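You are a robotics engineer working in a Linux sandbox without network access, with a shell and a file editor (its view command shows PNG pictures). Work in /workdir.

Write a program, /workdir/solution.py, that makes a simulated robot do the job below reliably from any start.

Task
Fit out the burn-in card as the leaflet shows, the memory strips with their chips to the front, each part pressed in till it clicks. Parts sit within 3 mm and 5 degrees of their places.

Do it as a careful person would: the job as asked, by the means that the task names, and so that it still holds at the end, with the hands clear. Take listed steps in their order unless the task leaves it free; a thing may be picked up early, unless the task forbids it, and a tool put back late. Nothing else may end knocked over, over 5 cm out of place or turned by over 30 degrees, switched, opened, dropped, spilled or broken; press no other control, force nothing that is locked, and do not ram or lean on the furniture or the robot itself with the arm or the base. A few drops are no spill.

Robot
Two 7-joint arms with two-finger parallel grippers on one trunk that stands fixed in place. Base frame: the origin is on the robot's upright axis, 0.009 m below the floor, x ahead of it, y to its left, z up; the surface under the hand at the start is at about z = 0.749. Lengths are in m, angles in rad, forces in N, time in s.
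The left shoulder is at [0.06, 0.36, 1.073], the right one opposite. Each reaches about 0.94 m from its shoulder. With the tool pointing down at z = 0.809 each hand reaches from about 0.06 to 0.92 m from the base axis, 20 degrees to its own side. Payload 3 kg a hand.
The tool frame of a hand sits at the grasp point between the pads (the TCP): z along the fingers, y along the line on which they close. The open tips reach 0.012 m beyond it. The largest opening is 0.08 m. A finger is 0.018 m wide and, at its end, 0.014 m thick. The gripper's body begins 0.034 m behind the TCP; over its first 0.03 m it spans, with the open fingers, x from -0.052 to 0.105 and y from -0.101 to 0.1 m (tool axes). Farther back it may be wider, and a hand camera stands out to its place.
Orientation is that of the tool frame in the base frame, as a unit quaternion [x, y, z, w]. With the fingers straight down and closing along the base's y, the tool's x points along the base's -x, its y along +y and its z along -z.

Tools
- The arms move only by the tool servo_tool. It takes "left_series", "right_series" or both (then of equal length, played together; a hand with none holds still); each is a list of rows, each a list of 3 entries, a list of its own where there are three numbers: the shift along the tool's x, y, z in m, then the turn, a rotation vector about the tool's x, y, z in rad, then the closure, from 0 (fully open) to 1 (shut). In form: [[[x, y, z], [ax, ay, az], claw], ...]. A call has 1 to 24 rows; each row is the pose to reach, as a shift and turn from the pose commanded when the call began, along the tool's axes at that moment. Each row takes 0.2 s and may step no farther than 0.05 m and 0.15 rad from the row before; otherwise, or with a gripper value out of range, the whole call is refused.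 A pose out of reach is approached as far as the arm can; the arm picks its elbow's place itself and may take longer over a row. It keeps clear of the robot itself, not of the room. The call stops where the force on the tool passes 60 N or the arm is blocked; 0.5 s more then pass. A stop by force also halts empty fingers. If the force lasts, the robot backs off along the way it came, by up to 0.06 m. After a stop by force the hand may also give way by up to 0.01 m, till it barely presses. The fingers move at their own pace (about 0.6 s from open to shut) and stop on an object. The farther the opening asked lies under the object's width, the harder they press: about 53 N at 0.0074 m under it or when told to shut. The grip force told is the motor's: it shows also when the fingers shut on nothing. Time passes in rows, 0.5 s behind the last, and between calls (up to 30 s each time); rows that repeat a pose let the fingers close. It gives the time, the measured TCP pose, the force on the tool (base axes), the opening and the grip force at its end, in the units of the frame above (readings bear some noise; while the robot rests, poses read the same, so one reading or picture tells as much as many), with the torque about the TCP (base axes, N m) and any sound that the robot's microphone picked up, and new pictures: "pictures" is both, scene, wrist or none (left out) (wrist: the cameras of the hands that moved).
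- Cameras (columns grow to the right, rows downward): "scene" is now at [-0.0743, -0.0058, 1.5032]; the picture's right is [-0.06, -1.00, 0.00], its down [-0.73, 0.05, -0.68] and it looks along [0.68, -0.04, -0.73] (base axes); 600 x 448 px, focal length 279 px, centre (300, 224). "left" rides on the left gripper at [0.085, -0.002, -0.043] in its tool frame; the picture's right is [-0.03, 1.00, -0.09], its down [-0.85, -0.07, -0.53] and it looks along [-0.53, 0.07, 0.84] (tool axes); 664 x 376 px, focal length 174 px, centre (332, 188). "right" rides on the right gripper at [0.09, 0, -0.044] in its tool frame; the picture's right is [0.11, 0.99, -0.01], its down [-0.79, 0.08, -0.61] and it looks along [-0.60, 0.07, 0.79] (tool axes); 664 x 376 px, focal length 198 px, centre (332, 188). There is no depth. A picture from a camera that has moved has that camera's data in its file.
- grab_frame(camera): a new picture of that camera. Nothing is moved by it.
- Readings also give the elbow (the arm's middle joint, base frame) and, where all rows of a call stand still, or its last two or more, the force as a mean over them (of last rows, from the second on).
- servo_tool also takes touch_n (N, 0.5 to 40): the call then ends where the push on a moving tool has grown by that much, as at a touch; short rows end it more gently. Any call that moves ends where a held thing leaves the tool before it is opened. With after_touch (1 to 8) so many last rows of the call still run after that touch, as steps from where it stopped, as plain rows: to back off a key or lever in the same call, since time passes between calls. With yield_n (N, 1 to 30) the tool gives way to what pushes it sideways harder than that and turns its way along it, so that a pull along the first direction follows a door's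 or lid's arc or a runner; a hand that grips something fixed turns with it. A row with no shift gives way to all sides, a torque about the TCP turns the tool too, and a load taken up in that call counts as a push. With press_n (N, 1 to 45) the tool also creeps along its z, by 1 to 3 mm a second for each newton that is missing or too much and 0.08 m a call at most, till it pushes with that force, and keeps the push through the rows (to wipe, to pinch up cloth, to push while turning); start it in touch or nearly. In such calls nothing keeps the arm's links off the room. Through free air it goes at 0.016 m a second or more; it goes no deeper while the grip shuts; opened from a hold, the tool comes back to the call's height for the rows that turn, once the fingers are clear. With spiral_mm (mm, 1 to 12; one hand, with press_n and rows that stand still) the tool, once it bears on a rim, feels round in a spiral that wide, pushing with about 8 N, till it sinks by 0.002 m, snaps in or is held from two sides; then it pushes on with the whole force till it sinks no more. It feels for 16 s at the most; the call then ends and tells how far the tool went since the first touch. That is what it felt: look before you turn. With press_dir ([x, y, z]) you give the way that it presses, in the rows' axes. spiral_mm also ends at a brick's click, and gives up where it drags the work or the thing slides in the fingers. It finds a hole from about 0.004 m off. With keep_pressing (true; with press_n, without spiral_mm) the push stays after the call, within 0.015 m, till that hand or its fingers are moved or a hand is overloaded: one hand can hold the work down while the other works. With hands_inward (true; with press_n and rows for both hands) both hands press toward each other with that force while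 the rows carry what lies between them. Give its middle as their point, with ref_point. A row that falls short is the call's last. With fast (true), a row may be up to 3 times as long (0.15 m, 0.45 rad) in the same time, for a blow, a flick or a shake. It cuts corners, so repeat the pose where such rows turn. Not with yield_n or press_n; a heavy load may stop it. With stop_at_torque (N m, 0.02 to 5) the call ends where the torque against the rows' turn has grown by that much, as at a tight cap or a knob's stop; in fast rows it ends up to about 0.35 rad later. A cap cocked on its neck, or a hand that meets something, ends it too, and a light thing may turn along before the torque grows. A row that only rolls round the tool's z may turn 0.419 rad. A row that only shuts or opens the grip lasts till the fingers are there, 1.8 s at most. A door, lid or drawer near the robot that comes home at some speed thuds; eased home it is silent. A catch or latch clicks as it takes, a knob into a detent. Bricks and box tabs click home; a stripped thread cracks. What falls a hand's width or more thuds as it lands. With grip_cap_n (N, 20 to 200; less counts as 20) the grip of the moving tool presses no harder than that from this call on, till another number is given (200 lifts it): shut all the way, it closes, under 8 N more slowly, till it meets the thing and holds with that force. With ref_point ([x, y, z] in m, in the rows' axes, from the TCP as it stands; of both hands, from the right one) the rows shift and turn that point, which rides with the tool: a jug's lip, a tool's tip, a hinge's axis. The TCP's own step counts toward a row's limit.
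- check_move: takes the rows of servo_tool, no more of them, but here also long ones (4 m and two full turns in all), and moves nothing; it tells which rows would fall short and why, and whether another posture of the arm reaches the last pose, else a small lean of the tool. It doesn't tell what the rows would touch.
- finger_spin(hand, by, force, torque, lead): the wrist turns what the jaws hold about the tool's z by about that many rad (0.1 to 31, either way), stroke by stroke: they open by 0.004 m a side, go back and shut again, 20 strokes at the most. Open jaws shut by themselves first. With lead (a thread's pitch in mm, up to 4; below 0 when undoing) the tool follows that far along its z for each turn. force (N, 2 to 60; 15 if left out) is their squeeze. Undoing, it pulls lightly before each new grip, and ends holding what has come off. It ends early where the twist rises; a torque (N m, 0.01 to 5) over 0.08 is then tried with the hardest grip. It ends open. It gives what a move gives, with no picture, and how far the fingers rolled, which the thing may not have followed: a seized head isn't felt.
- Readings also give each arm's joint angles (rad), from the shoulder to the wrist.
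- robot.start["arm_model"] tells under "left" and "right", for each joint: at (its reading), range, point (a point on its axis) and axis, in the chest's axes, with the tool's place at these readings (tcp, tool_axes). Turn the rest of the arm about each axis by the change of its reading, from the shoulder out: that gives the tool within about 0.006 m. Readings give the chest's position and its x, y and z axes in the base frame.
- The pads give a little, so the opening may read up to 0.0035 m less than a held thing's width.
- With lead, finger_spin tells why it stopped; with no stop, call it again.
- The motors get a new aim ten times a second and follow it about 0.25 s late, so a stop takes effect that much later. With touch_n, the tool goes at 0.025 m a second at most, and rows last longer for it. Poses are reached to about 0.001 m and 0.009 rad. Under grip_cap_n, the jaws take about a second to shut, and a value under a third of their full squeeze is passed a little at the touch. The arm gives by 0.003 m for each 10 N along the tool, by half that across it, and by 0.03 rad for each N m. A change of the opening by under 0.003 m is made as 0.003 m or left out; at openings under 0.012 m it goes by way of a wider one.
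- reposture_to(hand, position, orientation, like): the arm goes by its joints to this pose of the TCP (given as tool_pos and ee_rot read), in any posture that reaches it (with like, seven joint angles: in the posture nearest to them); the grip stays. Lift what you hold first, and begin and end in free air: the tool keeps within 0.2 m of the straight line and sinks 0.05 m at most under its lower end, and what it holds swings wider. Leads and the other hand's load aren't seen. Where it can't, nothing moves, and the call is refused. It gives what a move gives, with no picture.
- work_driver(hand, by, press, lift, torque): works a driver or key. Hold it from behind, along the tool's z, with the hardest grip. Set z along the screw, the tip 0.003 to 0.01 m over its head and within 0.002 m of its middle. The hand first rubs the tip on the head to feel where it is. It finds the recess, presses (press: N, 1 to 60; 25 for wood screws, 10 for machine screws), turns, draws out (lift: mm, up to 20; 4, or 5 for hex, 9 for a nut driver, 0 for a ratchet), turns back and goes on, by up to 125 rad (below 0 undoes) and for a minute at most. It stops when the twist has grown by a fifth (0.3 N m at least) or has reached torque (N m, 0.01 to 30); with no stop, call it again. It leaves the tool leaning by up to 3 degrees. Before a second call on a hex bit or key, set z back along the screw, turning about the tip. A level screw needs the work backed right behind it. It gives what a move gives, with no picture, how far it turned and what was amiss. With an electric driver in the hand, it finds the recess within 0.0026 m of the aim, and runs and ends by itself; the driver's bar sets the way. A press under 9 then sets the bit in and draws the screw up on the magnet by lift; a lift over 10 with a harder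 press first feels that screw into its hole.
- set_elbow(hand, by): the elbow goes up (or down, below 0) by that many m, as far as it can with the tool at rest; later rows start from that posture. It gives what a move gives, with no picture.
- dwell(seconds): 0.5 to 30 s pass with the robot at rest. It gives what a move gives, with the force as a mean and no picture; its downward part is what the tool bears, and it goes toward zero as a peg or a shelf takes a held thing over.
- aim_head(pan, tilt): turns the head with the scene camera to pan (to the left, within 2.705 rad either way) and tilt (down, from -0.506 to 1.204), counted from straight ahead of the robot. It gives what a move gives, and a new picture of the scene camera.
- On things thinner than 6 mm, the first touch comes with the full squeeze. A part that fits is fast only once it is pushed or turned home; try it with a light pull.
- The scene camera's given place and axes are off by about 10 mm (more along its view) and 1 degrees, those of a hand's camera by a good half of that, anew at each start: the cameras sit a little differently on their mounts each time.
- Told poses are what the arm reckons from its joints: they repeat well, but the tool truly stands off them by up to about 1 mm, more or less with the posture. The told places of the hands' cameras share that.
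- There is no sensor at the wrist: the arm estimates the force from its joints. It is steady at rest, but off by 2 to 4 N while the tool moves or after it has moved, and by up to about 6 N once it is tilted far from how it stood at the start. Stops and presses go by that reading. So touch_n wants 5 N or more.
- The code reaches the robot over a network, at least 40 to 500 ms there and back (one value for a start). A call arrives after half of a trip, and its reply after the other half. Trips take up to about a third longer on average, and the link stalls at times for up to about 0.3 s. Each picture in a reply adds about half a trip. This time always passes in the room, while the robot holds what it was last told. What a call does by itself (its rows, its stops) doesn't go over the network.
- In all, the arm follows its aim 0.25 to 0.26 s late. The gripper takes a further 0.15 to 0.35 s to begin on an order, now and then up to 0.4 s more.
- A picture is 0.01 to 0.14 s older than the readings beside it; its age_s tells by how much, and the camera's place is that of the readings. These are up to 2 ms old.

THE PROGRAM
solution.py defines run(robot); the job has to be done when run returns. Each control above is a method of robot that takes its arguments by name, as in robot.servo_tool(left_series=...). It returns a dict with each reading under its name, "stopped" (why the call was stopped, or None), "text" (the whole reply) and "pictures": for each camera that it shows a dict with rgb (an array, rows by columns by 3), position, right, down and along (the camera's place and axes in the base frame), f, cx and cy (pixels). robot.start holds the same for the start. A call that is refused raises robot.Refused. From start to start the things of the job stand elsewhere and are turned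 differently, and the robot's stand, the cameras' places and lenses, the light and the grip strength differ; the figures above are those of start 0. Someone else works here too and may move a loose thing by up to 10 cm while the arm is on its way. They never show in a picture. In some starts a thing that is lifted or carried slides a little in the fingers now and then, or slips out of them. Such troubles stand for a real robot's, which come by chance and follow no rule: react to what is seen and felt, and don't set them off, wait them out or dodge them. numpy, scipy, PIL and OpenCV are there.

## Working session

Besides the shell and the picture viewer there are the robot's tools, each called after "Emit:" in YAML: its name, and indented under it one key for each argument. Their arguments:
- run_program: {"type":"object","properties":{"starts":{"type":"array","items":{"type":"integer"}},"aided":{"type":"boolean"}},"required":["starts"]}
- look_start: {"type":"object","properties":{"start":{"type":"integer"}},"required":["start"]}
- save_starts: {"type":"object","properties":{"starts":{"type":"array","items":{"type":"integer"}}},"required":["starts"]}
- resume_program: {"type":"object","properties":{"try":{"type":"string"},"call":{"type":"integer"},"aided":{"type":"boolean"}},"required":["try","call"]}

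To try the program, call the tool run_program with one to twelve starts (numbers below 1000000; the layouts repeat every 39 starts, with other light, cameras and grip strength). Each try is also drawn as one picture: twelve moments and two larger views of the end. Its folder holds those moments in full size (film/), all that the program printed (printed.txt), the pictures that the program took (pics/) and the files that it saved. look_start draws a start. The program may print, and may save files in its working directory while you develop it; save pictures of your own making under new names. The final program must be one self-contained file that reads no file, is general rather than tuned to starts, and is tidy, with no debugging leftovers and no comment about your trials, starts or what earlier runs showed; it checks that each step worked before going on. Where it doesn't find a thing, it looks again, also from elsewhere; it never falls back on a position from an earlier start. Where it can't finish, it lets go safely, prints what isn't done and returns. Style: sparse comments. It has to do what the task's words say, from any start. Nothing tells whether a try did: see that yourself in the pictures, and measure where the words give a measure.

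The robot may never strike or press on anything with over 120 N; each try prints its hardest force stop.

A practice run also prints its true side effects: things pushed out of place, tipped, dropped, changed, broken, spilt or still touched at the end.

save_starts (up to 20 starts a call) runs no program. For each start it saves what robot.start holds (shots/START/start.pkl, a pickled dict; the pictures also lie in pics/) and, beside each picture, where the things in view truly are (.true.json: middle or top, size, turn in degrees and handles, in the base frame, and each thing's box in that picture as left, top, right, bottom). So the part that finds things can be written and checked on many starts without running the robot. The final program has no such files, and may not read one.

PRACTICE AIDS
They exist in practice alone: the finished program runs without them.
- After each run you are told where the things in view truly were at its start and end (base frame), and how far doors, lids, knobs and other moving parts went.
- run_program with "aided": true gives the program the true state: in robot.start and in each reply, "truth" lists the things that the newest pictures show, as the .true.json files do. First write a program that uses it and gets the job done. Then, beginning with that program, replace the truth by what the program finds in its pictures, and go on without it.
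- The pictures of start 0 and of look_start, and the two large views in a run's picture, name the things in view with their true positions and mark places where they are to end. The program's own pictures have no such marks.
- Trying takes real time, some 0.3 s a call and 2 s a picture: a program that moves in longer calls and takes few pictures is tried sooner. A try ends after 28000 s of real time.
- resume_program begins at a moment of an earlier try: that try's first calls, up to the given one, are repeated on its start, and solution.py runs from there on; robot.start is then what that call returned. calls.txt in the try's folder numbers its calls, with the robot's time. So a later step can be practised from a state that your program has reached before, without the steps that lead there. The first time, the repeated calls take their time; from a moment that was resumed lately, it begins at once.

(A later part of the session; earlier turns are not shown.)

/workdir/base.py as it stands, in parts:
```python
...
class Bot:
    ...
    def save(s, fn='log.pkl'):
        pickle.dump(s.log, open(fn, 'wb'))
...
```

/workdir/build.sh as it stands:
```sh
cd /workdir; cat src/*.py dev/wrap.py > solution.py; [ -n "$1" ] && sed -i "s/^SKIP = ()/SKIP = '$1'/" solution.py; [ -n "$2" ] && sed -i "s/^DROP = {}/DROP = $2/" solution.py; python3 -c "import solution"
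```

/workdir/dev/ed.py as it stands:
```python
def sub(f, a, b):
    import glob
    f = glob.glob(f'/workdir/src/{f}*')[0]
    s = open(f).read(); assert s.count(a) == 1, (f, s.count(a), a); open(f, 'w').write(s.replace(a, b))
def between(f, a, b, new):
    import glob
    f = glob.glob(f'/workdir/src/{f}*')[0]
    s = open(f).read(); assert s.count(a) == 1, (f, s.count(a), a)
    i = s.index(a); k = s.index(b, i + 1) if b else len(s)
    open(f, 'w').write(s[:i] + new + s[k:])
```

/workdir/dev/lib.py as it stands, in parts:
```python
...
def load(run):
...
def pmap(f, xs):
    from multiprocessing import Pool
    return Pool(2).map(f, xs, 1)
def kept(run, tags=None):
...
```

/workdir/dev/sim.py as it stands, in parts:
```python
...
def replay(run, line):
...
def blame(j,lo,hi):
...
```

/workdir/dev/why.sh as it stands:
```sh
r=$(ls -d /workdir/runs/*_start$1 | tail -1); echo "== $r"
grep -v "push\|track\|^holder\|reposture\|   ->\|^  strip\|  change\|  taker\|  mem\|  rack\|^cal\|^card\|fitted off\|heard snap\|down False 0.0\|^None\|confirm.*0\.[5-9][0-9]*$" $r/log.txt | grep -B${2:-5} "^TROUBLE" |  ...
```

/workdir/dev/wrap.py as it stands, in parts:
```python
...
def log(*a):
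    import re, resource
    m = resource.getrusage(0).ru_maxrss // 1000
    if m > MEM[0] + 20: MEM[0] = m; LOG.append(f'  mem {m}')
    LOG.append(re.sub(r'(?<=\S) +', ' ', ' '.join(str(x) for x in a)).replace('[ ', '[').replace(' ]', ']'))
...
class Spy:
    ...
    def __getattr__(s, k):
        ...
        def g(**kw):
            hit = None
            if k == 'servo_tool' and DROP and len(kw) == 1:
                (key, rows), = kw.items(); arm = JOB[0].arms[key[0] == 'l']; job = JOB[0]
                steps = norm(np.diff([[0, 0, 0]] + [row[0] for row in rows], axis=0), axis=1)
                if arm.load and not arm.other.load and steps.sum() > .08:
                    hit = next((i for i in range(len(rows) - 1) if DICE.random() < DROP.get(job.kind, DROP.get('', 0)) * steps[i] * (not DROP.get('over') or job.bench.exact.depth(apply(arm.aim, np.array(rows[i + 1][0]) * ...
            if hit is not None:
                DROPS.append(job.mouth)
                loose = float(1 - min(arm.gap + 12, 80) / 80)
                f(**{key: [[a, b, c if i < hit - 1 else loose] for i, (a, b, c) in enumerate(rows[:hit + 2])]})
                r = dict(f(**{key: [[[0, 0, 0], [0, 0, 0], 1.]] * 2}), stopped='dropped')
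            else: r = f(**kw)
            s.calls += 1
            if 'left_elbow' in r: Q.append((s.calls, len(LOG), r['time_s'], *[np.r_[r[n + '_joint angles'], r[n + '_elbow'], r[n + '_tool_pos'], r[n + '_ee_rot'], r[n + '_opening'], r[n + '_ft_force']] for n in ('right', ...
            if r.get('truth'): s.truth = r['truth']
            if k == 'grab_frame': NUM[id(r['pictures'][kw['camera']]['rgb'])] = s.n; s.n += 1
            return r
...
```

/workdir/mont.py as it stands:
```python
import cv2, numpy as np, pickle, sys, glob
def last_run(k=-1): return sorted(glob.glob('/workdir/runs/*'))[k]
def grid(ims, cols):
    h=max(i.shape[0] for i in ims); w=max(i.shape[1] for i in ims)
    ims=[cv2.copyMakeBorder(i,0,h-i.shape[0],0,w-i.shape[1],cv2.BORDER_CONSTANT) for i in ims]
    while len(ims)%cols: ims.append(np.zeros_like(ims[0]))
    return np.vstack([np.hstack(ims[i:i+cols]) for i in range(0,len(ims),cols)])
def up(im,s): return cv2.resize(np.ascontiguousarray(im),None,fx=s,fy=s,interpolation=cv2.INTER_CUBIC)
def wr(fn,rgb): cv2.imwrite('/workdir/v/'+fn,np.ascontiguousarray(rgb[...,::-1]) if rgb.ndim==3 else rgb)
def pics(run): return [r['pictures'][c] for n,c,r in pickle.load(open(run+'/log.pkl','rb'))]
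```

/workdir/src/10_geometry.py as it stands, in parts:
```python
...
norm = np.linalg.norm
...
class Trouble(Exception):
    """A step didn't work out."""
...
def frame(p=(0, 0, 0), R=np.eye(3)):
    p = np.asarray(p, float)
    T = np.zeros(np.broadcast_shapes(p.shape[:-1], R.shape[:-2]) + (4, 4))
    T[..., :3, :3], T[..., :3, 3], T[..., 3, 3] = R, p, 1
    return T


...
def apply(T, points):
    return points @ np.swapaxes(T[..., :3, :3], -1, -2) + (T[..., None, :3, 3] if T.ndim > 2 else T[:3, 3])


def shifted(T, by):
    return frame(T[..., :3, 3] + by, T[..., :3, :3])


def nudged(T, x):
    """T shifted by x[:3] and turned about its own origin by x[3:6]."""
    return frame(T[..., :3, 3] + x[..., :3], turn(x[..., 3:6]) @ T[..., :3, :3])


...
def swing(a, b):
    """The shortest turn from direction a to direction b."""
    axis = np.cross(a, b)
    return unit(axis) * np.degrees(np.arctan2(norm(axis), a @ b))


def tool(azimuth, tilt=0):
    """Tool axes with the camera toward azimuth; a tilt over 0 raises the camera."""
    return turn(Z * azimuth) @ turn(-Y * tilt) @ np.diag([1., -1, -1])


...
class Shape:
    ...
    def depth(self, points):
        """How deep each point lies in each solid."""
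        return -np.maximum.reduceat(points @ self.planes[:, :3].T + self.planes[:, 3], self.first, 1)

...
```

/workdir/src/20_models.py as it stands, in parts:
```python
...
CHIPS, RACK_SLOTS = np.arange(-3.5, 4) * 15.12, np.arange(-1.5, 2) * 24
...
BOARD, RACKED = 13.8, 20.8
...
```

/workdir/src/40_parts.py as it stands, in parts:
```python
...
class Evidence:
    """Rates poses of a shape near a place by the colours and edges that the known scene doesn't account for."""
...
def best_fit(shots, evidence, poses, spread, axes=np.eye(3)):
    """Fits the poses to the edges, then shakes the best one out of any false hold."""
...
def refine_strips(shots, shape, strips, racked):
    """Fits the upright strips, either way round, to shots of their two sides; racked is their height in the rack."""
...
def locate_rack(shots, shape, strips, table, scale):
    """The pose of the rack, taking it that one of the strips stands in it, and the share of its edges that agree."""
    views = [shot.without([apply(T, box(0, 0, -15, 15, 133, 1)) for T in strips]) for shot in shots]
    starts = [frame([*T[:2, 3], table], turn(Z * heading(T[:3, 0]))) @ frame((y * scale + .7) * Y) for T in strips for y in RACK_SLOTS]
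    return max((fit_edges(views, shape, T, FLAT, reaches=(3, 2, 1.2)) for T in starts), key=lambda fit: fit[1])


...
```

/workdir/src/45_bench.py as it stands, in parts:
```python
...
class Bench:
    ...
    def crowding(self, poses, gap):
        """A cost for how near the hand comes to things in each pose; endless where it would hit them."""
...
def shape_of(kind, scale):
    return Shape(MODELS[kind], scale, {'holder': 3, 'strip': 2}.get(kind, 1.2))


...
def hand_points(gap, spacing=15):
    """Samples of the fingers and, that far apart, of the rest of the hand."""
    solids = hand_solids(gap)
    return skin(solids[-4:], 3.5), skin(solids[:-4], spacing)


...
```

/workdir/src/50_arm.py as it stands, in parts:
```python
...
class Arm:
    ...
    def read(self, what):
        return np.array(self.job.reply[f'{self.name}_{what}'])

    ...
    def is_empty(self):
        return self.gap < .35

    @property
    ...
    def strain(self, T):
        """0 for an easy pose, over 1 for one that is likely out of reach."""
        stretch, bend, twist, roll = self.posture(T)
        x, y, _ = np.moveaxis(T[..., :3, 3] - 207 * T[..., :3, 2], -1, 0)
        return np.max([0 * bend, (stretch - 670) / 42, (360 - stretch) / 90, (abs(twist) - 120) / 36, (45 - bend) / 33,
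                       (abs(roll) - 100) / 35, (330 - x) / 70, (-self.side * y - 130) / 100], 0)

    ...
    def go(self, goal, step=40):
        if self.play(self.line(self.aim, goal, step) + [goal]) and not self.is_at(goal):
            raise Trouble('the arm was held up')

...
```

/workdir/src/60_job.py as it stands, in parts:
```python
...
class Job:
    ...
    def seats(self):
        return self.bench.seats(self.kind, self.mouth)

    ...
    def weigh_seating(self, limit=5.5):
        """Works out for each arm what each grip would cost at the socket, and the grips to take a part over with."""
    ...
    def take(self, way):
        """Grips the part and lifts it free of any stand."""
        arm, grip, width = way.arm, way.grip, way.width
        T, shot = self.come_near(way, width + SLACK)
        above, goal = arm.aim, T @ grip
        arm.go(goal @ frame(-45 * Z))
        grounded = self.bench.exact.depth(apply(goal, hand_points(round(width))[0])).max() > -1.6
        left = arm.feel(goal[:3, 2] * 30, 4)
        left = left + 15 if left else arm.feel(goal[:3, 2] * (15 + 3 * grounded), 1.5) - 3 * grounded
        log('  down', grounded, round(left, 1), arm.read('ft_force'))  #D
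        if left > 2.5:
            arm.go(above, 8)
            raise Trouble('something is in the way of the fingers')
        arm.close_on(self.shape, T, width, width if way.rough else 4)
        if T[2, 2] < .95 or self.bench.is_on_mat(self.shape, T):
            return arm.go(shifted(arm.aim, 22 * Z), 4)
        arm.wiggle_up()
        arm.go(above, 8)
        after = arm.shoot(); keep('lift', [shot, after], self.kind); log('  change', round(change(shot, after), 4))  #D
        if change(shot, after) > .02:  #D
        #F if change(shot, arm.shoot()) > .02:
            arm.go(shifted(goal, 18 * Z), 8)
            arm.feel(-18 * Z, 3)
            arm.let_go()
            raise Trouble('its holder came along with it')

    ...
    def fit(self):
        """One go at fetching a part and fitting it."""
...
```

```bash
cd /workdir/dev && cat > t2.py <<'EOF'
from lib import *
import re
def f(r):
    scale,K0=pickle.load(open(r+'/kept.pkl','rb')); lines=[k[3] for k in K0 if k[0]=='strips']; table=[k[2][2] for k in K0 if k[0]=='look'][0]; del K0
    L=open(r+'/log.txt').read().split('\n'); sc,K=kept(r,['strips']); out=[]
    for (S,strips),n in list(zip(K,lines))[:4]:
        fits=refine_strips(S,shape_of('strip',sc),strips,table+RACKED*sc)
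        rack,rs=locate_rack(S,shape_of('rack',sc),[T for T,_ in fits],table,sc)
        ls=[l for l in L[n:n+7] if l.startswith('  strip')]
        for (T,share),T0,l in zip(fits,strips,ls):
            m=re.search(r'off \[(.*?)\]',l)
            if not m or rs<.42: continue
            true=T[:3,3]+np.array(m[1].split(),float); y=T[:3,1]
            slots=apply(rack,np.outer(RACK_SLOTS,Y)*sc); e=(slots-true)@y
            if norm(true-T[:3,3])<5: out.append([(T[:3,3]-true)@y,(T0[:3,3]-true)@y,e[abs(e).argmin()],share,rs,len(strips)])
    return out
R=np.array(sum(pmap(f,[r for g in ('023','024','029','033') for r in sorted(glob.glob(f'/workdir/runs/{g}*'))]),[]))
np.save('/tmp/R.npy',R); E=R[:,:3]; print(len(R),np.median(E,0)); E=E-np.median(E,0); E=np.c_[E,np.median(E,1),E.mean(1)]
print(E.std(0)); print(np.sort(abs(E),0)[-4:])
EOF
time python3 t2.py
```

```text
181 [0.19 0.17 1.21]
[0.86 0.72 1.48 0.59 0.72]
[[1.81 1.8  6.03 1.28 1.79]
 [1.9  1.9  6.14 1.44 1.94]
 [2.   2.11 8.59 1.57 2.79]
 [2.33 2.71 8.71 1.6  2.91]]
real	1m14.676s
user	2m26.045s
sys	0m0.732s
```

```bash
cd /workdir/dev && python3 -c "
import numpy as np
R=np.load('/tmp/R.npy')
for w in (0,.3,.5,.6,.7,1):
    e=(1-w)*R[:,0]+w*R[:,1]; print(w,e.std().round(2),np.sort(abs(e))[-4:].round(1))
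"
```

```text
0 0.86 [1.8 1.9 2.  2.5]
0.3 0.73 [1.6 1.7 1.9 2.1]
0.5 0.68 [1.6 1.9 2.  2. ]
0.6 0.67 [1.5 1.7 2.1 2.1]
0.7 0.67 [1.6 1.6 2.1 2.3]
1 0.72 [1.9 2.1 2.3 2.9]
```

```bash
cd /workdir/dev && cat > e1.py <<'EOF'
from ed import *
between('40', "        T, share = best_fit(views, Evidence(views, shape, T[:3, 3]), starts", '    return fits', '''        fit, share = best_fit(views, Evidence(views, shape, T[:3, 3]), starts.reshape(-1, 4, 4), spread, T[:3, :3])
        toward_top_edge = T[:3, 1] * ((T - fit)[:3, 3] @ T[:3, 1]) / 2
        fits.append((nudged(fit @ frame(4 * Z), np.r_[toward_top_edge, swing(fit[:3, 2], Z)]) @ frame(-4 * Z), share))
''')
EOF
python3 e1.py; bash why.sh 23 4 120 | head -60
```

```text
== /workdir/runs/034_start23
  locate [844.8 -52.49 739.46] 0.71 
  barred? 9
  pick right 15.9 rough w 21 tilt 21 grip [-4.75 -11.11 -1.47] 
  confirm [-0.1 0.16 0. 0.02] 0.0
TROUBLE it was moved
--
  pick left 4.1 w 2 tilt 10 grip [12.63 0. 14.02] 
  closed 2.3 1.6 50.0 [3.2 -2.9 1.6]
  seat cost [1.9]
  lost at [675. 124. 830.]
TROUBLE it slipped out of the fingers
--
  pick right 15.5 rough w 25 tilt 0 grip [-54.02 9.54 -5.88] 
  down True -3.0 [-1.3 -0.8 7.]
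  closed 24.7 0.9 0.0 [-2.1 0.2 6.2]
  held right [-4.6 -2. -1.6 -0.3 1.8 1.1] 0.11 
TROUBLE it can't be made out in the fingers
--
  locate [726.8 32.72 771.68] 0.4 
  locate [632.0 132.29 737.84] 0.84 
  pick left 13.0 w 29 tilt 0 grip [32. 10. 0.] 
  down True 3.1 [0.5 -0.3 1.4]
TROUBLE something is in the way of the fingers
--
  locate [631.7 132.65 738.12] 0.86 
  pick left 16.1 w 29 tilt 0 grip [32. 11.2 0.] 
  down True 1.5 [1.8 0.5 1.4]
  closed 28.9 0.0 38.3 [1.2 -0.2 3.3]
TROUBLE the fingers missed it
--
  locate [632.0 132.03 737.94] 0.86 
  pick right 16.9 rough w 29 tilt 0 grip [-60. 11.17 0.] 
  down True -3.0 [-3.5 0.1 5.7]
  closed 28.9 28.8 17.6 [-1.7 2.9 5.8]
TROUBLE it has to be laid in the open first
--
  locate [850.1 13.3 739.5] 0.74 
  pick left 17.9 rough w 20 tilt 30 grip [0.45 -11.41 7.25] 
  down True -3.0 [-1.5 2.3 3.9]
  closed 20.2 16.9 50.1 [-0.3 2.2 3.1]
TROUBLE it has to be laid in the open first
--
  locate [600.1 -44.72 740.74] 0.87 
  pick left 14.4 rough w 34 tilt 0 grip [1.65 -8. -1.2] 
  down True -3.0 [0. 0.4 5.]
  closed 34.3 31.1 49.9 [0.4 1.5 4.9]
TROUBLE it has to be laid in the open first
```

```bash
cd /workdir/dev && n=$(grep -n "lost at" ../runs/034_start23/log.txt | head -1 | cut -d: -f1); sed -n "$n,$((n+32))p" ../runs/034_start23/log.txt | grep -v "push\|reposture\|   ->\|mem\|change\|^leads\|down False 0.0" | cut -c1-130; cat > t2.py <<'EOF'
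from lib import *
sc,K=kept(23,['held']); S=K[0][0]
sc,C=kept(23,['confirm']); C=[c for c in C if c[1]=='strip' and c[2][2,2]<.99]; sh=shape_of('strip',sc)
print([c[2][:3,3] for c in C], kept(23,['look'])[1][0][3])
wr('a.png',grid([S[0].rgb[40:340,130:530],S[2].rgb[40:340,130:530]]+[c[0][0].rgb[40:340,130:530] for c in C[:4]],3))
EOF
python3 t2.py
```

```text
  lost at [675. 124. 830.]
TROUBLE it slipped out of the fingers
strip (-22, -5, 8.1) t 536.0
holder [748.17 -182.94 737.4] 0.53 28
  locate [631.25 145.61 744.17] 0.79 
  pick right 15.5 rough w 25 tilt 0 grip [-54.02 9.54 -5.88] 
  confirm [0.02 0.21 -0.21 -0.4] 0.9
  down True -3.0 [-1.3 -0.8 7.]
  closed 24.7 0.9 0.0 [-2.1 0.2 6.2]
  held right [-4.6 -2. -1.6 -0.3 1.8 1.1] 0.11 
TROUBLE it can't be made out in the fingers
strip (-22, -5, 8.1) t 698.4
  locate [619.64 21.47 764.09] 0.27 
  locate [726.84 32.72 771.68] 0.4 
  locate [632.05 132.29 737.84] 0.84 
  pick left 13.0 w 29 tilt 0 grip [32. 10. 0.] 
  confirm [-0.3 0.26 0.18 -0.07] 0.9
  down True 3.1 [0.5 -0.3 1.4]
TROUBLE something is in the way of the fingers
strip (-22, -5, 8.1) t 823.4
  locate [270.08 151.53 748.09] 0.09 
  locate [637.5 251.54 759.02] 0.17 
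  locate [631.75 132.65 738.12] 0.86 
  pick left 16.1 w 29 tilt 0 grip [32. 11.2 0.] 
  confirm [0.03 0.35 0.19 0.03] 0.87
  down True 1.5 [1.8 0.5 1.4]
  closed 28.9 0.0 38.3 [1.2 -0.2 3.3]
TROUBLE the fingers missed it
strip (-22, -5, 8.1) t 914.3
  locate [632.04 132.03 737.94] 0.86 
  pick right 16.9 rough w 29 tilt 0 grip [-60. 11.17 0.] 
[array([631.25, 145.61, 744.17]), array([632.05, 132.29, 737.84]), array([631.75, 132.65, 738.12]), array([632.04, 132.03, 737.94]), array([518.19,  23.63, 738.51])] 736.868048440222
```

View /workdir/v/a.png

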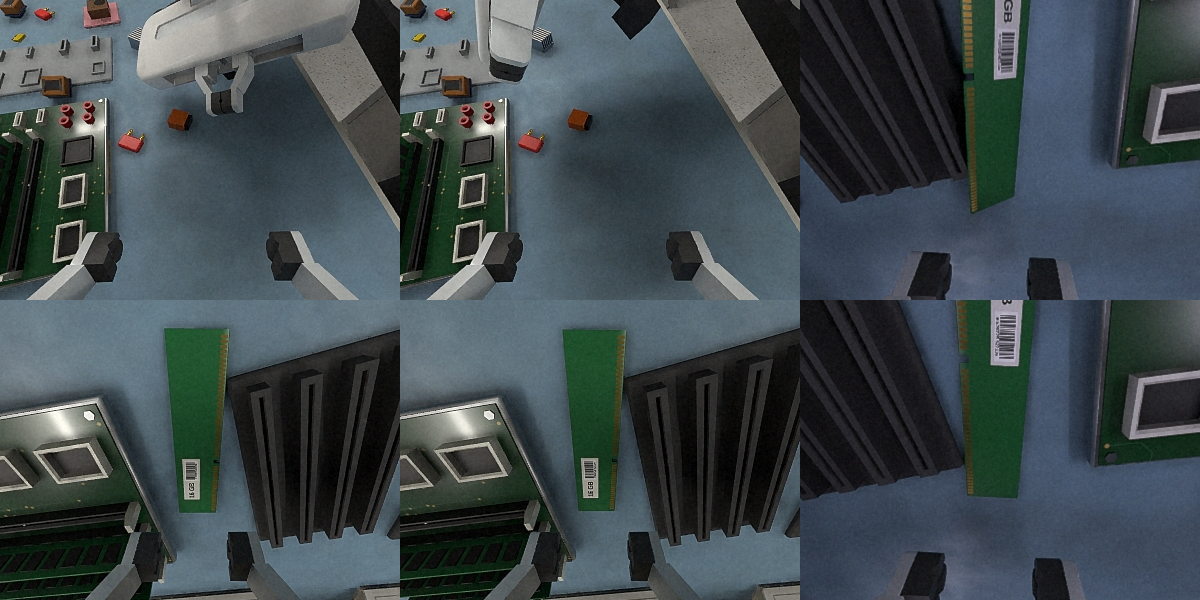

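```bash
cd /workdir/dev && grep -h -A3 "pick .* w \(28\|29\|30\) " ../runs/02[5-9]*/log.txt ../runs/03*/log.txt | grep -A1 "down True" | grep -v "^--" | paste - - | awk '{print $3, $0}' | sort -n | awk '{printf "%s→%s  ", $1, $(NF-4)}' | cut -c1-900; echo; python3 - <<'EOF'
import pickle,numpy as np
Q=pickle.load(open('/workdir/runs/034_start23/q.pkl','rb')); L=open('/workdir/runs/034_start23/log.txt').read().split('\n')
n=[i for i,l in enumerate(L) if 'closed 24.7 0.9' in l][0]
print([round(float(q[3][17]*1000),1) for q in Q if n<=q[1]<=n+4])
EOF
cat > e1.py <<'EOF'
from ed import *
sub('50', "        return self.gap < .35\n", "        return self.gap < (.35 if self.read('grasp_force') > 8 else 1.5)\n")
sub('60', """(15 + 3 * grounded), 1.5) - 3 * grounded
""", """(15 + 3 * grounded), 1.5)
""")
sub('60', """        if left > 2.5:
            arm.go(above, 8)
            raise Trouble('something is in the way of the fingers')
""", """        if left > (7 if grounded else 2.5):
            arm.go(above, 8)
            raise Trouble('something is in the way of the fingers')
        if grounded and left:  # the hand backs off after a touch
            arm.go(shifted(arm.aim, -min(left, 3) * Z))
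""")
EOF
python3 e1.py
```

```text
-3.0→27.9  -3.0→27.3  -3.0→27.9  -3.0→26.5  -3.0→29.9  -3.0→25.5  -3.0→27.7  -3.0→27.6  -3.0→27.8  -3.0→28.8  -3.0→0.0  -3.0→30.1  -3.0→28.8  -3.0→28.1  -3.0→0.0  -3.0→29.7  -3.0→29.4  -3.0→0.0  -3.0→28.1  -3.0→27.5  -3.0→27.3  -3.0→28.1  -3.0→28.8  -3.0→28.2  -3.0→0.0  -3.0→26.6  -3.0→26.6  -3.0→25.9  -3.0→30.1  -3.0→28.8  -3.0→27.7  -3.0→26.5  -3.0→28.2  -3.0→0.0  -3.0→26.6  -3.0→28.3  -3.0→28.5  -3.0→27.7  -3.0→29.9  -3.0→now  -3.0→29.2  -3.0→29.9  -3.0→28.4  -3.0→26.4  -3.0→27.5  -3.0→26.9  -3.0→27.6  -3.0→27.7  -3.0→28.6  -3.0→27.5  0.0→28.7  0.3→27.5  0.3→29.2  0.5→26.8  0.5→28.1  0.6→27.8  0.6→29.2  0.7→26.6  0.7→29.2  0.8→28.8  0.8→28.8  0.8→29.7  0.8→29.7  0.9→26.6  1.0→29.9  1.0→29.4  1.0→29.9  1.3→28.5  1.4→27.4  1.4→27.5  1.4→28.6  1.5→28.5  1.5→0.0  1.7→28.6  3.1→the  15.4→the  15.5→the  15.8→the  16.4→the  

[0.9, 0.9, 0.9, 0.9, 0.9, 0.9, 0.9, 0.9, 0.9, 0.9, 0.9, 0.9, 0.9, 0.9, 0.9, 0.9, 7.9, 7.9, 7.9, 7.9]
```

```bash
cd /workdir && sed -i "s/r\[n + '_ft_force'\]\] for n/r[n + '_ft_force'], r[n + '_grasp_force']] for n/" dev/wrap.py && bash build.sh
```

```text
(no output)
```

Emit:
run_program:
  starts: [24,25,26,27]

```text
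start 24: the program ran to its end; ended at 2258 s after 1141 calls; force stops 0; side effects: none; picture: runs/035_start24/film.png
truly, at the start (base frame, m): memory strip middle [0.637, 0.256, 0.758], turned -13.0 degrees; memory strip middle [0.631, 0.233, 0.758], turned -13.0 degrees; memory strip middle [0.626, 0.21, 0.758], turned -13.0 degrees; memory strip middle [0.62, 0.187, 0.758], turned -13.0 degrees; flash carrier middle [0.416, -0.133, 0.748], turned -175.0 degrees; flash carrier middle [0.505, -0.274, 0.748], turned -27.0 degrees; heat sink middle [0.695, -0.296, 0.748], turned 108.0 degrees; orange relay middle [0.753, -0.313, 0.745], turned 163.0 degrees; blade fuse middle [0.571, -0.191, 0.747], turned -111.0 degrees; blade fuse middle [0.414, -0.076, 0.739], turned -70.0 degrees; bias link middle [0.505, -0.073, 0.741], turned 14.0 degrees; bias link middle [0.67, -0.235, 0.747], turned 129.0 degrees; plug holder middle [0.669, -0.211, 0.745], turned -90.0 degrees; scorched contact block middle [0.597, -0.359, 0.751], turned -95.0 degrees; spare part pad middle [0.597, -0.359, 0.74], turned -95.0 degrees; memory strip holder middle [0.629, 0.223, 0.745], turned -103.0 degrees
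truly, at the end (base frame, m): memory strip middle [0.726, 0.006, 0.768], turned -101.0 degrees; memory strip middle [0.631, 0.232, 0.758], turned -14.0 degrees; memory strip middle [0.678, 0.016, 0.768], turned -101.0 degrees; memory strip middle [0.702, 0.011, 0.768], turned -101.0 degrees; flash carrier middle [0.634, 0.028, 0.763], turned 79.0 degrees; flash carrier middle [0.644, 0.077, 0.763], turned 78.0 degrees; heat sink middle [0.624, -0.02, 0.763], turned -101.0 degrees; orange relay middle [0.721, -0.099, 0.767], turned -101.0 degrees; blade fuse middle [0.684, -0.091, 0.762], turned 78.0 degrees; blade fuse middle [0.658, -0.086, 0.762], turned 78.0 degrees; bias link middle [0.603, -0.069, 0.764], turned 79.0 degrees; bias link middle [0.629, -0.074, 0.765], turned 79.0 degrees; socket thumb nut middle [0.55, -0.479, 0.804], turned -87.0 degrees; socket thumb nut middle [0.554, -0.559, 0.804], turned -87.0 degrees; pressure plate middle [0.552, -0.519, 0.791], turned -87.0 degrees; guide frame middle [0.552, -0.519, 0.776], turned -87.0 degrees
fitted 11 calls 1141 pics 256 mem 587 cpu 205 ["it can't be fitted as it is held", "it can't be fitted as it is held", "it can't be fitted as it is held", "it can't be fitted as it is held", "it can't be fitted as it is held", "it can't be fitted as it is held", "it can't be fitted as it is held", "it can't be fitted as it is held"]

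start 25: the program ran to its end; ended at 1998 s after 1262 calls; force stops 1, the hardest at 81 N; side effects: none; picture: runs/035_start25/film.png
truly, at the start (base frame, m): memory strip middle [0.601, 0.133, 0.77], turned -20.0 degrees; memory strip middle [0.604, 0.103, 0.769], turned 161.0 degrees; memory strip middle [0.585, 0.089, 0.77], turned -20.0 degrees; memory strip middle [0.578, 0.069, 0.77], turned 160.0 degrees; flash carrier middle [0.8, -0.352, 0.759], turned 19.0 degrees; flash carrier middle [0.484, -0.333, 0.759], turned -119.0 degrees; heat sink middle [0.706, -0.397, 0.759], turned 32.0 degrees; orange relay middle [0.522, -0.131, 0.756], turned 128.0 degrees; blade fuse middle [0.82, -0.188, 0.751], turned 128.0 degrees; blade fuse middle [0.535, -0.233, 0.751], turned -26.0 degrees; bias link middle [0.813, -0.086, 0.753], turned 72.0 degrees; bias link middle [0.445, -0.137, 0.753], turned 142.0 degrees; memory strip holder middle [0.59, 0.101, 0.757], turned -110.0 degrees; cube sensor middle [0.648, 0.207, 0.765], turned -107.0 degrees; clamp thumb nut middle [0.701, 0.188, 0.764], turned -107.0 degrees; round sensor middle [0.663, 0.255, 0.771], turned -107.0 degrees
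truly, at the end (base frame, m): memory strip middle [0.716, -0.079, 0.779], turned -87.0 degrees; memory strip middle [0.74, -0.078, 0.779], turned -87.0 degrees; memory strip middle [0.667, -0.081, 0.779], turned -87.0 degrees; memory strip middle [0.691, -0.08, 0.779], turned -87.0 degrees; flash carrier middle [0.621, -0.079, 0.775], turned 93.0 degrees; flash carrier middle [0.619, -0.031, 0.775], turned -87.0 degrees; heat sink middle [0.624, -0.128, 0.775], turned 93.0 degrees; orange relay middle [0.736, -0.181, 0.778], turned -87.0 degrees; blade fuse middle [0.672, -0.184, 0.773], turned 93.0 degrees; blade fuse middle [0.699, -0.183, 0.773], turned 93.0 degrees; bias link middle [0.642, -0.179, 0.776], turned -87.0 degrees; bias link middle [0.615, -0.181, 0.776], turned 93.0 degrees; scorched contact block middle [0.608, -0.455, 0.762], turned -95.0 degrees; spare part pad middle [0.608, -0.455, 0.751], turned -95.0 degrees; pressure plate middle [0.677, -0.608, 0.797], turned -45.0 degrees; socket board middle [0.677, -0.608, 0.778], turned -45.0 degrees
fitted 12 calls 1262 pics 318 mem 671 cpu 231 ["it can't be fitted as it is held", 'it slipped out of the fingers', 'it has to be laid in the open first']

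start 26: the program ran to its end; ended at 1978 s after 1162 calls; force stops 0; side effects: none; picture: runs/035_start26/film.png
truly, at the start (base frame, m): memory strip middle [0.621, 0.347, 0.758], turned -156.0 degrees; memory strip middle [0.63, 0.325, 0.758], turned -156.0 degrees; memory strip middle [0.64, 0.302, 0.758], turned 24.0 degrees; memory strip middle [0.65, 0.281, 0.758], turned 24.0 degrees; flash carrier middle [0.446, 0.08, 0.748], turned -141.0 degrees; flash carrier middle [0.808, 0.093, 0.748], turned -180.0 degrees; heat sink middle [0.572, -0.089, 0.748], turned 123.0 degrees; orange relay middle [0.833, -0.09, 0.745], turned 110.0 degrees; blade fuse middle [0.471, -0.019, 0.739], turned -167.0 degrees; blade fuse middle [0.671, -0.076, 0.745], turned 18.0 degrees; bias link middle [0.546, -0.184, 0.741], turned 62.0 degrees; bias link middle [0.519, 0.083, 0.741], turned -104.0 degrees; socket thumb nut middle [0.657, -0.353, 0.801], turned -87.0 degrees; scorched contact block middle [0.615, -0.254, 0.751], turned -78.0 degrees; spare part pad middle [0.615, -0.254, 0.74]; plug holder middle [0.7, -0.08, 0.744], turned -81.0 degrees
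truly, at the end (base frame, m): memory strip middle [0.724, 0.145, 0.768], turned -77.0 degrees; memory strip middle [0.7, 0.14, 0.768], turned -77.0 degrees; memory strip middle [0.653, 0.129, 0.768], turned -77.0 degrees; memory strip middle [0.677, 0.134, 0.767], turned -77.0 degrees; flash carrier middle [0.598, 0.169, 0.763], turned 103.0 degrees; flash carrier middle [0.608, 0.122, 0.763], turned -77.0 degrees; heat sink middle [0.619, 0.075, 0.763], turned 103.0 degrees; orange relay middle [0.738, 0.044, 0.766], turned 104.0 degrees; blade fuse middle [0.702, 0.036, 0.761], turned 104.0 degrees; blade fuse middle [0.677, 0.03, 0.761], turned 103.0 degrees; bias link middle [0.646, 0.029, 0.764], turned 103.0 degrees; bias link middle [0.619, 0.023, 0.764], turned -77.0 degrees; round sensor middle [0.579, 0.476, 0.759], turned -85.0 degrees; cube sensor middle [0.584, 0.426, 0.754], turned -85.0 degrees; socket thumb nut middle [0.66, -0.43, 0.801], turned -87.0 degrees; clamp thumb nut middle [0.636, 0.483, 0.753], turned -85.0 degrees
fitted 12 calls 1162 pics 312 mem 643 cpu 208 ['the fingers missed it', 'it slipped out of the fingers', 'it slipped out of the fingers']

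start 27: the program ran to its end; ended at 1722 s after 1033 calls; force stops 0; side effects: none; picture: runs/035_start27/film.png
truly, at the start (base frame, m): memory strip middle [0.619, 0.237, 0.759], turned -180.0 degrees; memory strip middle [0.619, 0.215, 0.759], turned -180.0 degrees; memory strip middle [0.619, 0.192, 0.759], turned -180.0 degrees; memory strip middle [0.619, 0.17, 0.759], turned -180.0 degrees; flash carrier middle [0.799, -0.266, 0.755], turned -56.0 degrees; flash carrier middle [0.496, -0.099, 0.749], turned -115.0 degrees; heat sink middle [0.613, -0.291, 0.749], turned 148.0 degrees; orange relay middle [0.848, -0.045, 0.746], turned -31.0 degrees; blade fuse middle [0.579, -0.003, 0.741], turned 36.0 degrees; bias link middle [0.553, -0.098, 0.743], turned 27.0 degrees; bias link middle [0.561, 0.04, 0.743], turned 116.0 degrees; spacer sleeve middle [0.692, 0.3, 0.78], turned -98.0 degrees; spacer sleeve middle [0.699, 0.353, 0.78], turned -98.0 degrees; clamp thumb nut middle [0.632, 0.307, 0.754], turned -98.0 degrees; plug holder middle [0.787, -0.225, 0.746], turned -80.0 degrees; memory strip holder middle [0.619, 0.202, 0.747], turned -90.0 degrees
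truly, at the end (base frame, m): memory strip middle [0.734, 0.035, 0.768], turned -98.0 degrees; memory strip middle [0.711, 0.038, 0.768], turned -98.0 degrees; memory strip middle [0.758, 0.031, 0.768], turned -98.0 degrees; memory strip middle [0.781, 0.028, 0.768], turned -98.0 degrees; flash carrier middle [0.675, 0.094, 0.764], turned 82.0 degrees; flash carrier middle [0.669, 0.048, 0.764], turned -98.0 degrees; heat sink middle [0.662, 0.001, 0.764], turned 81.0 degrees; orange relay middle [0.758, -0.068, 0.767], turned 82.0 degrees; blade fuse middle [0.698, -0.06, 0.763], turned -98.0 degrees; blade fuse middle [0.723, -0.063, 0.763], turned 82.0 degrees; bias link middle [0.644, -0.046, 0.765], turned -98.0 degrees; bias link middle [0.67, -0.05, 0.765], turned 82.0 degrees; fixture plate middle [0.573, 0.521, 0.791], turned -71.0 degrees; round sensor middle [0.582, 0.369, 0.759], turned -98.0 degrees; clamp thumb nut middle [0.64, 0.362, 0.754], turned -98.0 degrees; cube sensor middle [0.575, 0.317, 0.755], turned -98.0 degrees
fitted 12 calls 1033 pics 230 mem 609 cpu 159 ["it can't be fitted as it is held", 'it has to be laid in the open first']
```

```bash
cd /workdir; bash dev/why.sh 24 6 120 | head -34; echo; grep -B6 -A3 "^! .*force" runs/035_start25/log.txt | cut -c1-170 | head -14; bash dev/why.sh 25 6 120 | head -8;  bash dev/why.sh 27 6 120 | head -8
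```

```text
== /workdir/runs/035_start24
leads [([674, -232], 0.92), ([506, -78], 0.9), ([827, 22], 0.21), ([844, 175], 0.3), ([600, -335], 0.2), ([615, -361], 0
strip (-22, 70, 8.1) t 279.8
  pick left 12.1 w 2 tilt 10 grip [-7.9 0. 12.77] 
  closed 2.4 1.6 53.7 [0.9 1.9 0.7]
  seat cost [inf]
  offers [None, None, None, None, None, None] 0
TROUBLE it can't be fitted as it is held
--
  locate [470.3 45.46 737.26] 0.84 
  pick right 12.4 w 30 tilt 0 grip [0. 11.2 0.] 
  down True 3.5 [0.3 -0.6 -1.4]
  closed 29.6 29.7 16.1 [-1. -1.4 5.5]
  seat cost [inf]
  offers [None, None, None, None, None, None] 0
TROUBLE it can't be fitted as it is held
--
  locate [499.2 29.35 737.39] 0.83 
  pick right 12.4 w 30 tilt 0 grip [0. 11.2 0.] 
  down True 3.6 [-1.3 1.6 -0.8]
  closed 29.6 29.7 15.8 [-0.1 1.7 4.7]
  seat cost [inf]
  offers [None, None, None, None, None, None] 0
TROUBLE it can't be fitted as it is held
--
  locate [499.0 29.06 737.81] 0.79 
  pick right 13.2 w 30 tilt 0 grip [-32. 11.2 0.] 
  down True 3.0 [-0.7 -1.5 -1.9]
  closed 29.6 29.7 16.1 [-3.5 -3.4 5.1]
  seat cost [inf]
  offers [None, None, None, None, None, None] 0
TROUBLE it can't be fitted as it is held
--
  locate [498.8 29.53 737.55] 0.8 

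== /workdir/runs/035_start25
  locate [604.2 102.07 769.04] 0.46 
  pick left 16.4 rough w 3 tilt 21 grip [-66.41 0.1 16.7] 
  closed 2.6 1.8 30.2 [-0.9 -0.4 2.8]
  held left [0. -3.6 -0.6 3.9 -0.3 -2.1] 0.87 
  seat cost [inf]
  offers [None, None, None, None, None, None] 0
TROUBLE it can't be fitted as it is held
== /workdir/runs/035_start27
relay (83, 60, 7.3) t 626.6
  locate [846.2 -46.97 747.16] 0.69 
  pick right 16.3 w 22 tilt 20 grip [0. 9.29 11.9] 
  closed 21.6 20.5 56.0 [-0.6 0.2 -0.4]
  seat cost [inf inf]
  offers [None, None, None, None, None, None] 0
TROUBLE it can't be fitted as it is held
```

```bash
cd /workdir/dev && cat > t2.py <<'EOF'
from sim import *
ims=[]
for run,line in (('035_start24',25),('034_start21',36)):
    j=replay(run,line); b=j.bench
    j.weigh_seating(); print([(len(v),v and round(v[0][0],2)) for v in j.takers.values()], j.seats[0][:3,3])
    for az in (0,180):
        P=j.seats[0]@frame(10*Z,tool(az))
        f,body=(apply(P,p) for p in hand_points(9)); dense=apply(P,hand_points(0,6)[1])
        R_=[(round(float(d.max()),1),p[d.argmax()].round(1)) for p,d in ((f,b.exact.depth(f)),(body,b.near.depth(body)),(dense,b.near.depth(dense)))]
        print(R_,[a.strain(P).round(2) for a in j.arms],b.crowding(P[None],9))
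    c=R_[2][1]
    ims+=blame(j,c+[-15,-15,-4],c+[15,15,300])[:2]
wr('a.png',grid(ims or [j.survey_shots[8].rgb],2))
EOF
python3 t2.py | sed 's/np.float64//g'
```

```text
[(0, []), (0, [])] [750.36   1.15 766.85]
[(-5.8, array([753. ,  -8.6, 764.8])), (32.9, array([842.9, -35.7, 810.8])), (33.1, array([845. , -25.7, 810.9]))] [(0.64), (0.87)] [inf]
[(-5.8, array([753. ,  -8.6, 764.8])), (32.9, array([842.9, -35.7, 810.8])), (32.9, array([842.9, -35.7, 810.8]))] [(1.5), (0.61)] [inf]
blockers 2454 [828. -51. 807.] [858. -21. 858.]
[(2265, 11), (1335, 13), (955, 7), (893, 6), (725, 12), (144, 16)] 11
[(181, (1.63)), (0, [])] [785.89 -16.85 771.97]
[(-5.6, array([786.4, -26.9, 770. ])), (-43.4, array([868.4, -72.7, 816. ])), (-42.5, array([864.3, -60.3, 816. ]))] [(1.19), (1.54)] [0.]
[(-5.6, array([786.4, -26.9, 770. ])), (-43.4, array([868.4, -72.7, 816. ])), (-42.5, array([863.5, -61.8, 816. ]))] [(1.56), (1.54)] [0.]
blockers 0
[] 11
```

View /workdir/v/a.png

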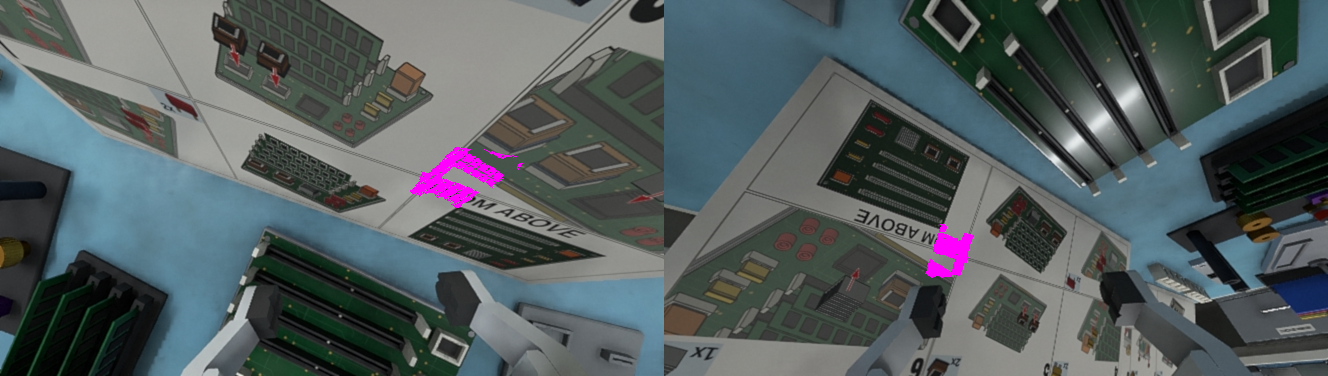

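```bash
cd /workdir && grep -n "^!" runs/035_start25/log.txt | cut -c1-190; python3 - <<'EOF'
import pickle,numpy as np
Q=pickle.load(open('/workdir/runs/035_start25/q.pkl','rb')); L=open('/workdir/runs/035_start25/log.txt').read().split('\n')
print([(q[1],round(float(max(np.linalg.norm(q[k][18:21]) for k in (3,4))))) for q in Q if max(np.linalg.norm(q[k][18:21]) for k in (3,4))>35])
EOF
```

```text
[(143, 46), (172, 36), (173, 40), (277, 36)]
```

```bash
cd /workdir && ls runs/035_start25; grep -n -i "force\|60 N" runs/035_start25/calls.txt | head -5 | cut -c1-250; head -3 runs/035_start25/calls.txt | cut -c1-200; cat dev/force.py
```

```text
calls.txt
film
film.png
kept.pkl
log.txt
pics
printed.txt
q.pkl
solution.py
1 3.6 s servo_tool
2 5.8 s servo_tool
3 5.8 s grab_frame
import glob,re,numpy as np,collections
S=collections.defaultdict(list); bad=[]
for f in sorted(glob.glob('runs/02[3-9]*/log.txt')+glob.glob('runs/03*/log.txt')):
    kind=None; P=[]
    for l in open(f).read().split('\n'):
        if re.match(r'^(strip|relay|fuse|flash|sink|link) ',l): kind=l.split()[0]
        if l.startswith('  touch') or l.startswith('  fingertips'): P=[]; h0=float(re.search(r'\[(.*?)\]',l)[1].split()[2]) if 'touch' in l else 99
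        m=re.match(r'   push \[.*?\] \[(.*?)\] (\S+)',l)
        if m: P.append((float(m[1].split()[2]),float(m[2])))
        if l.startswith('  pressed'):
            if 'True' in l: S[kind].append((len(P),P[-2] if len(P)>1 else (0,h0),P[-1][1] if P else h0))
            else: bad.append((f[5:16],kind,h0,P))
for k,v in S.items():
    print(k,len(v),np.bincount([n for n,_,_ in v]),'end',np.percentile([e for _,_,e in v],[0,50,100]).round(1))
    for n in range(3,8):
        h=[p[1] for m,p,_ in v if m==n]
        if h: print('   step',n,'height before',np.percentile(h,[0,50,90,100]).round(1))
for b in bad: print(b)
```

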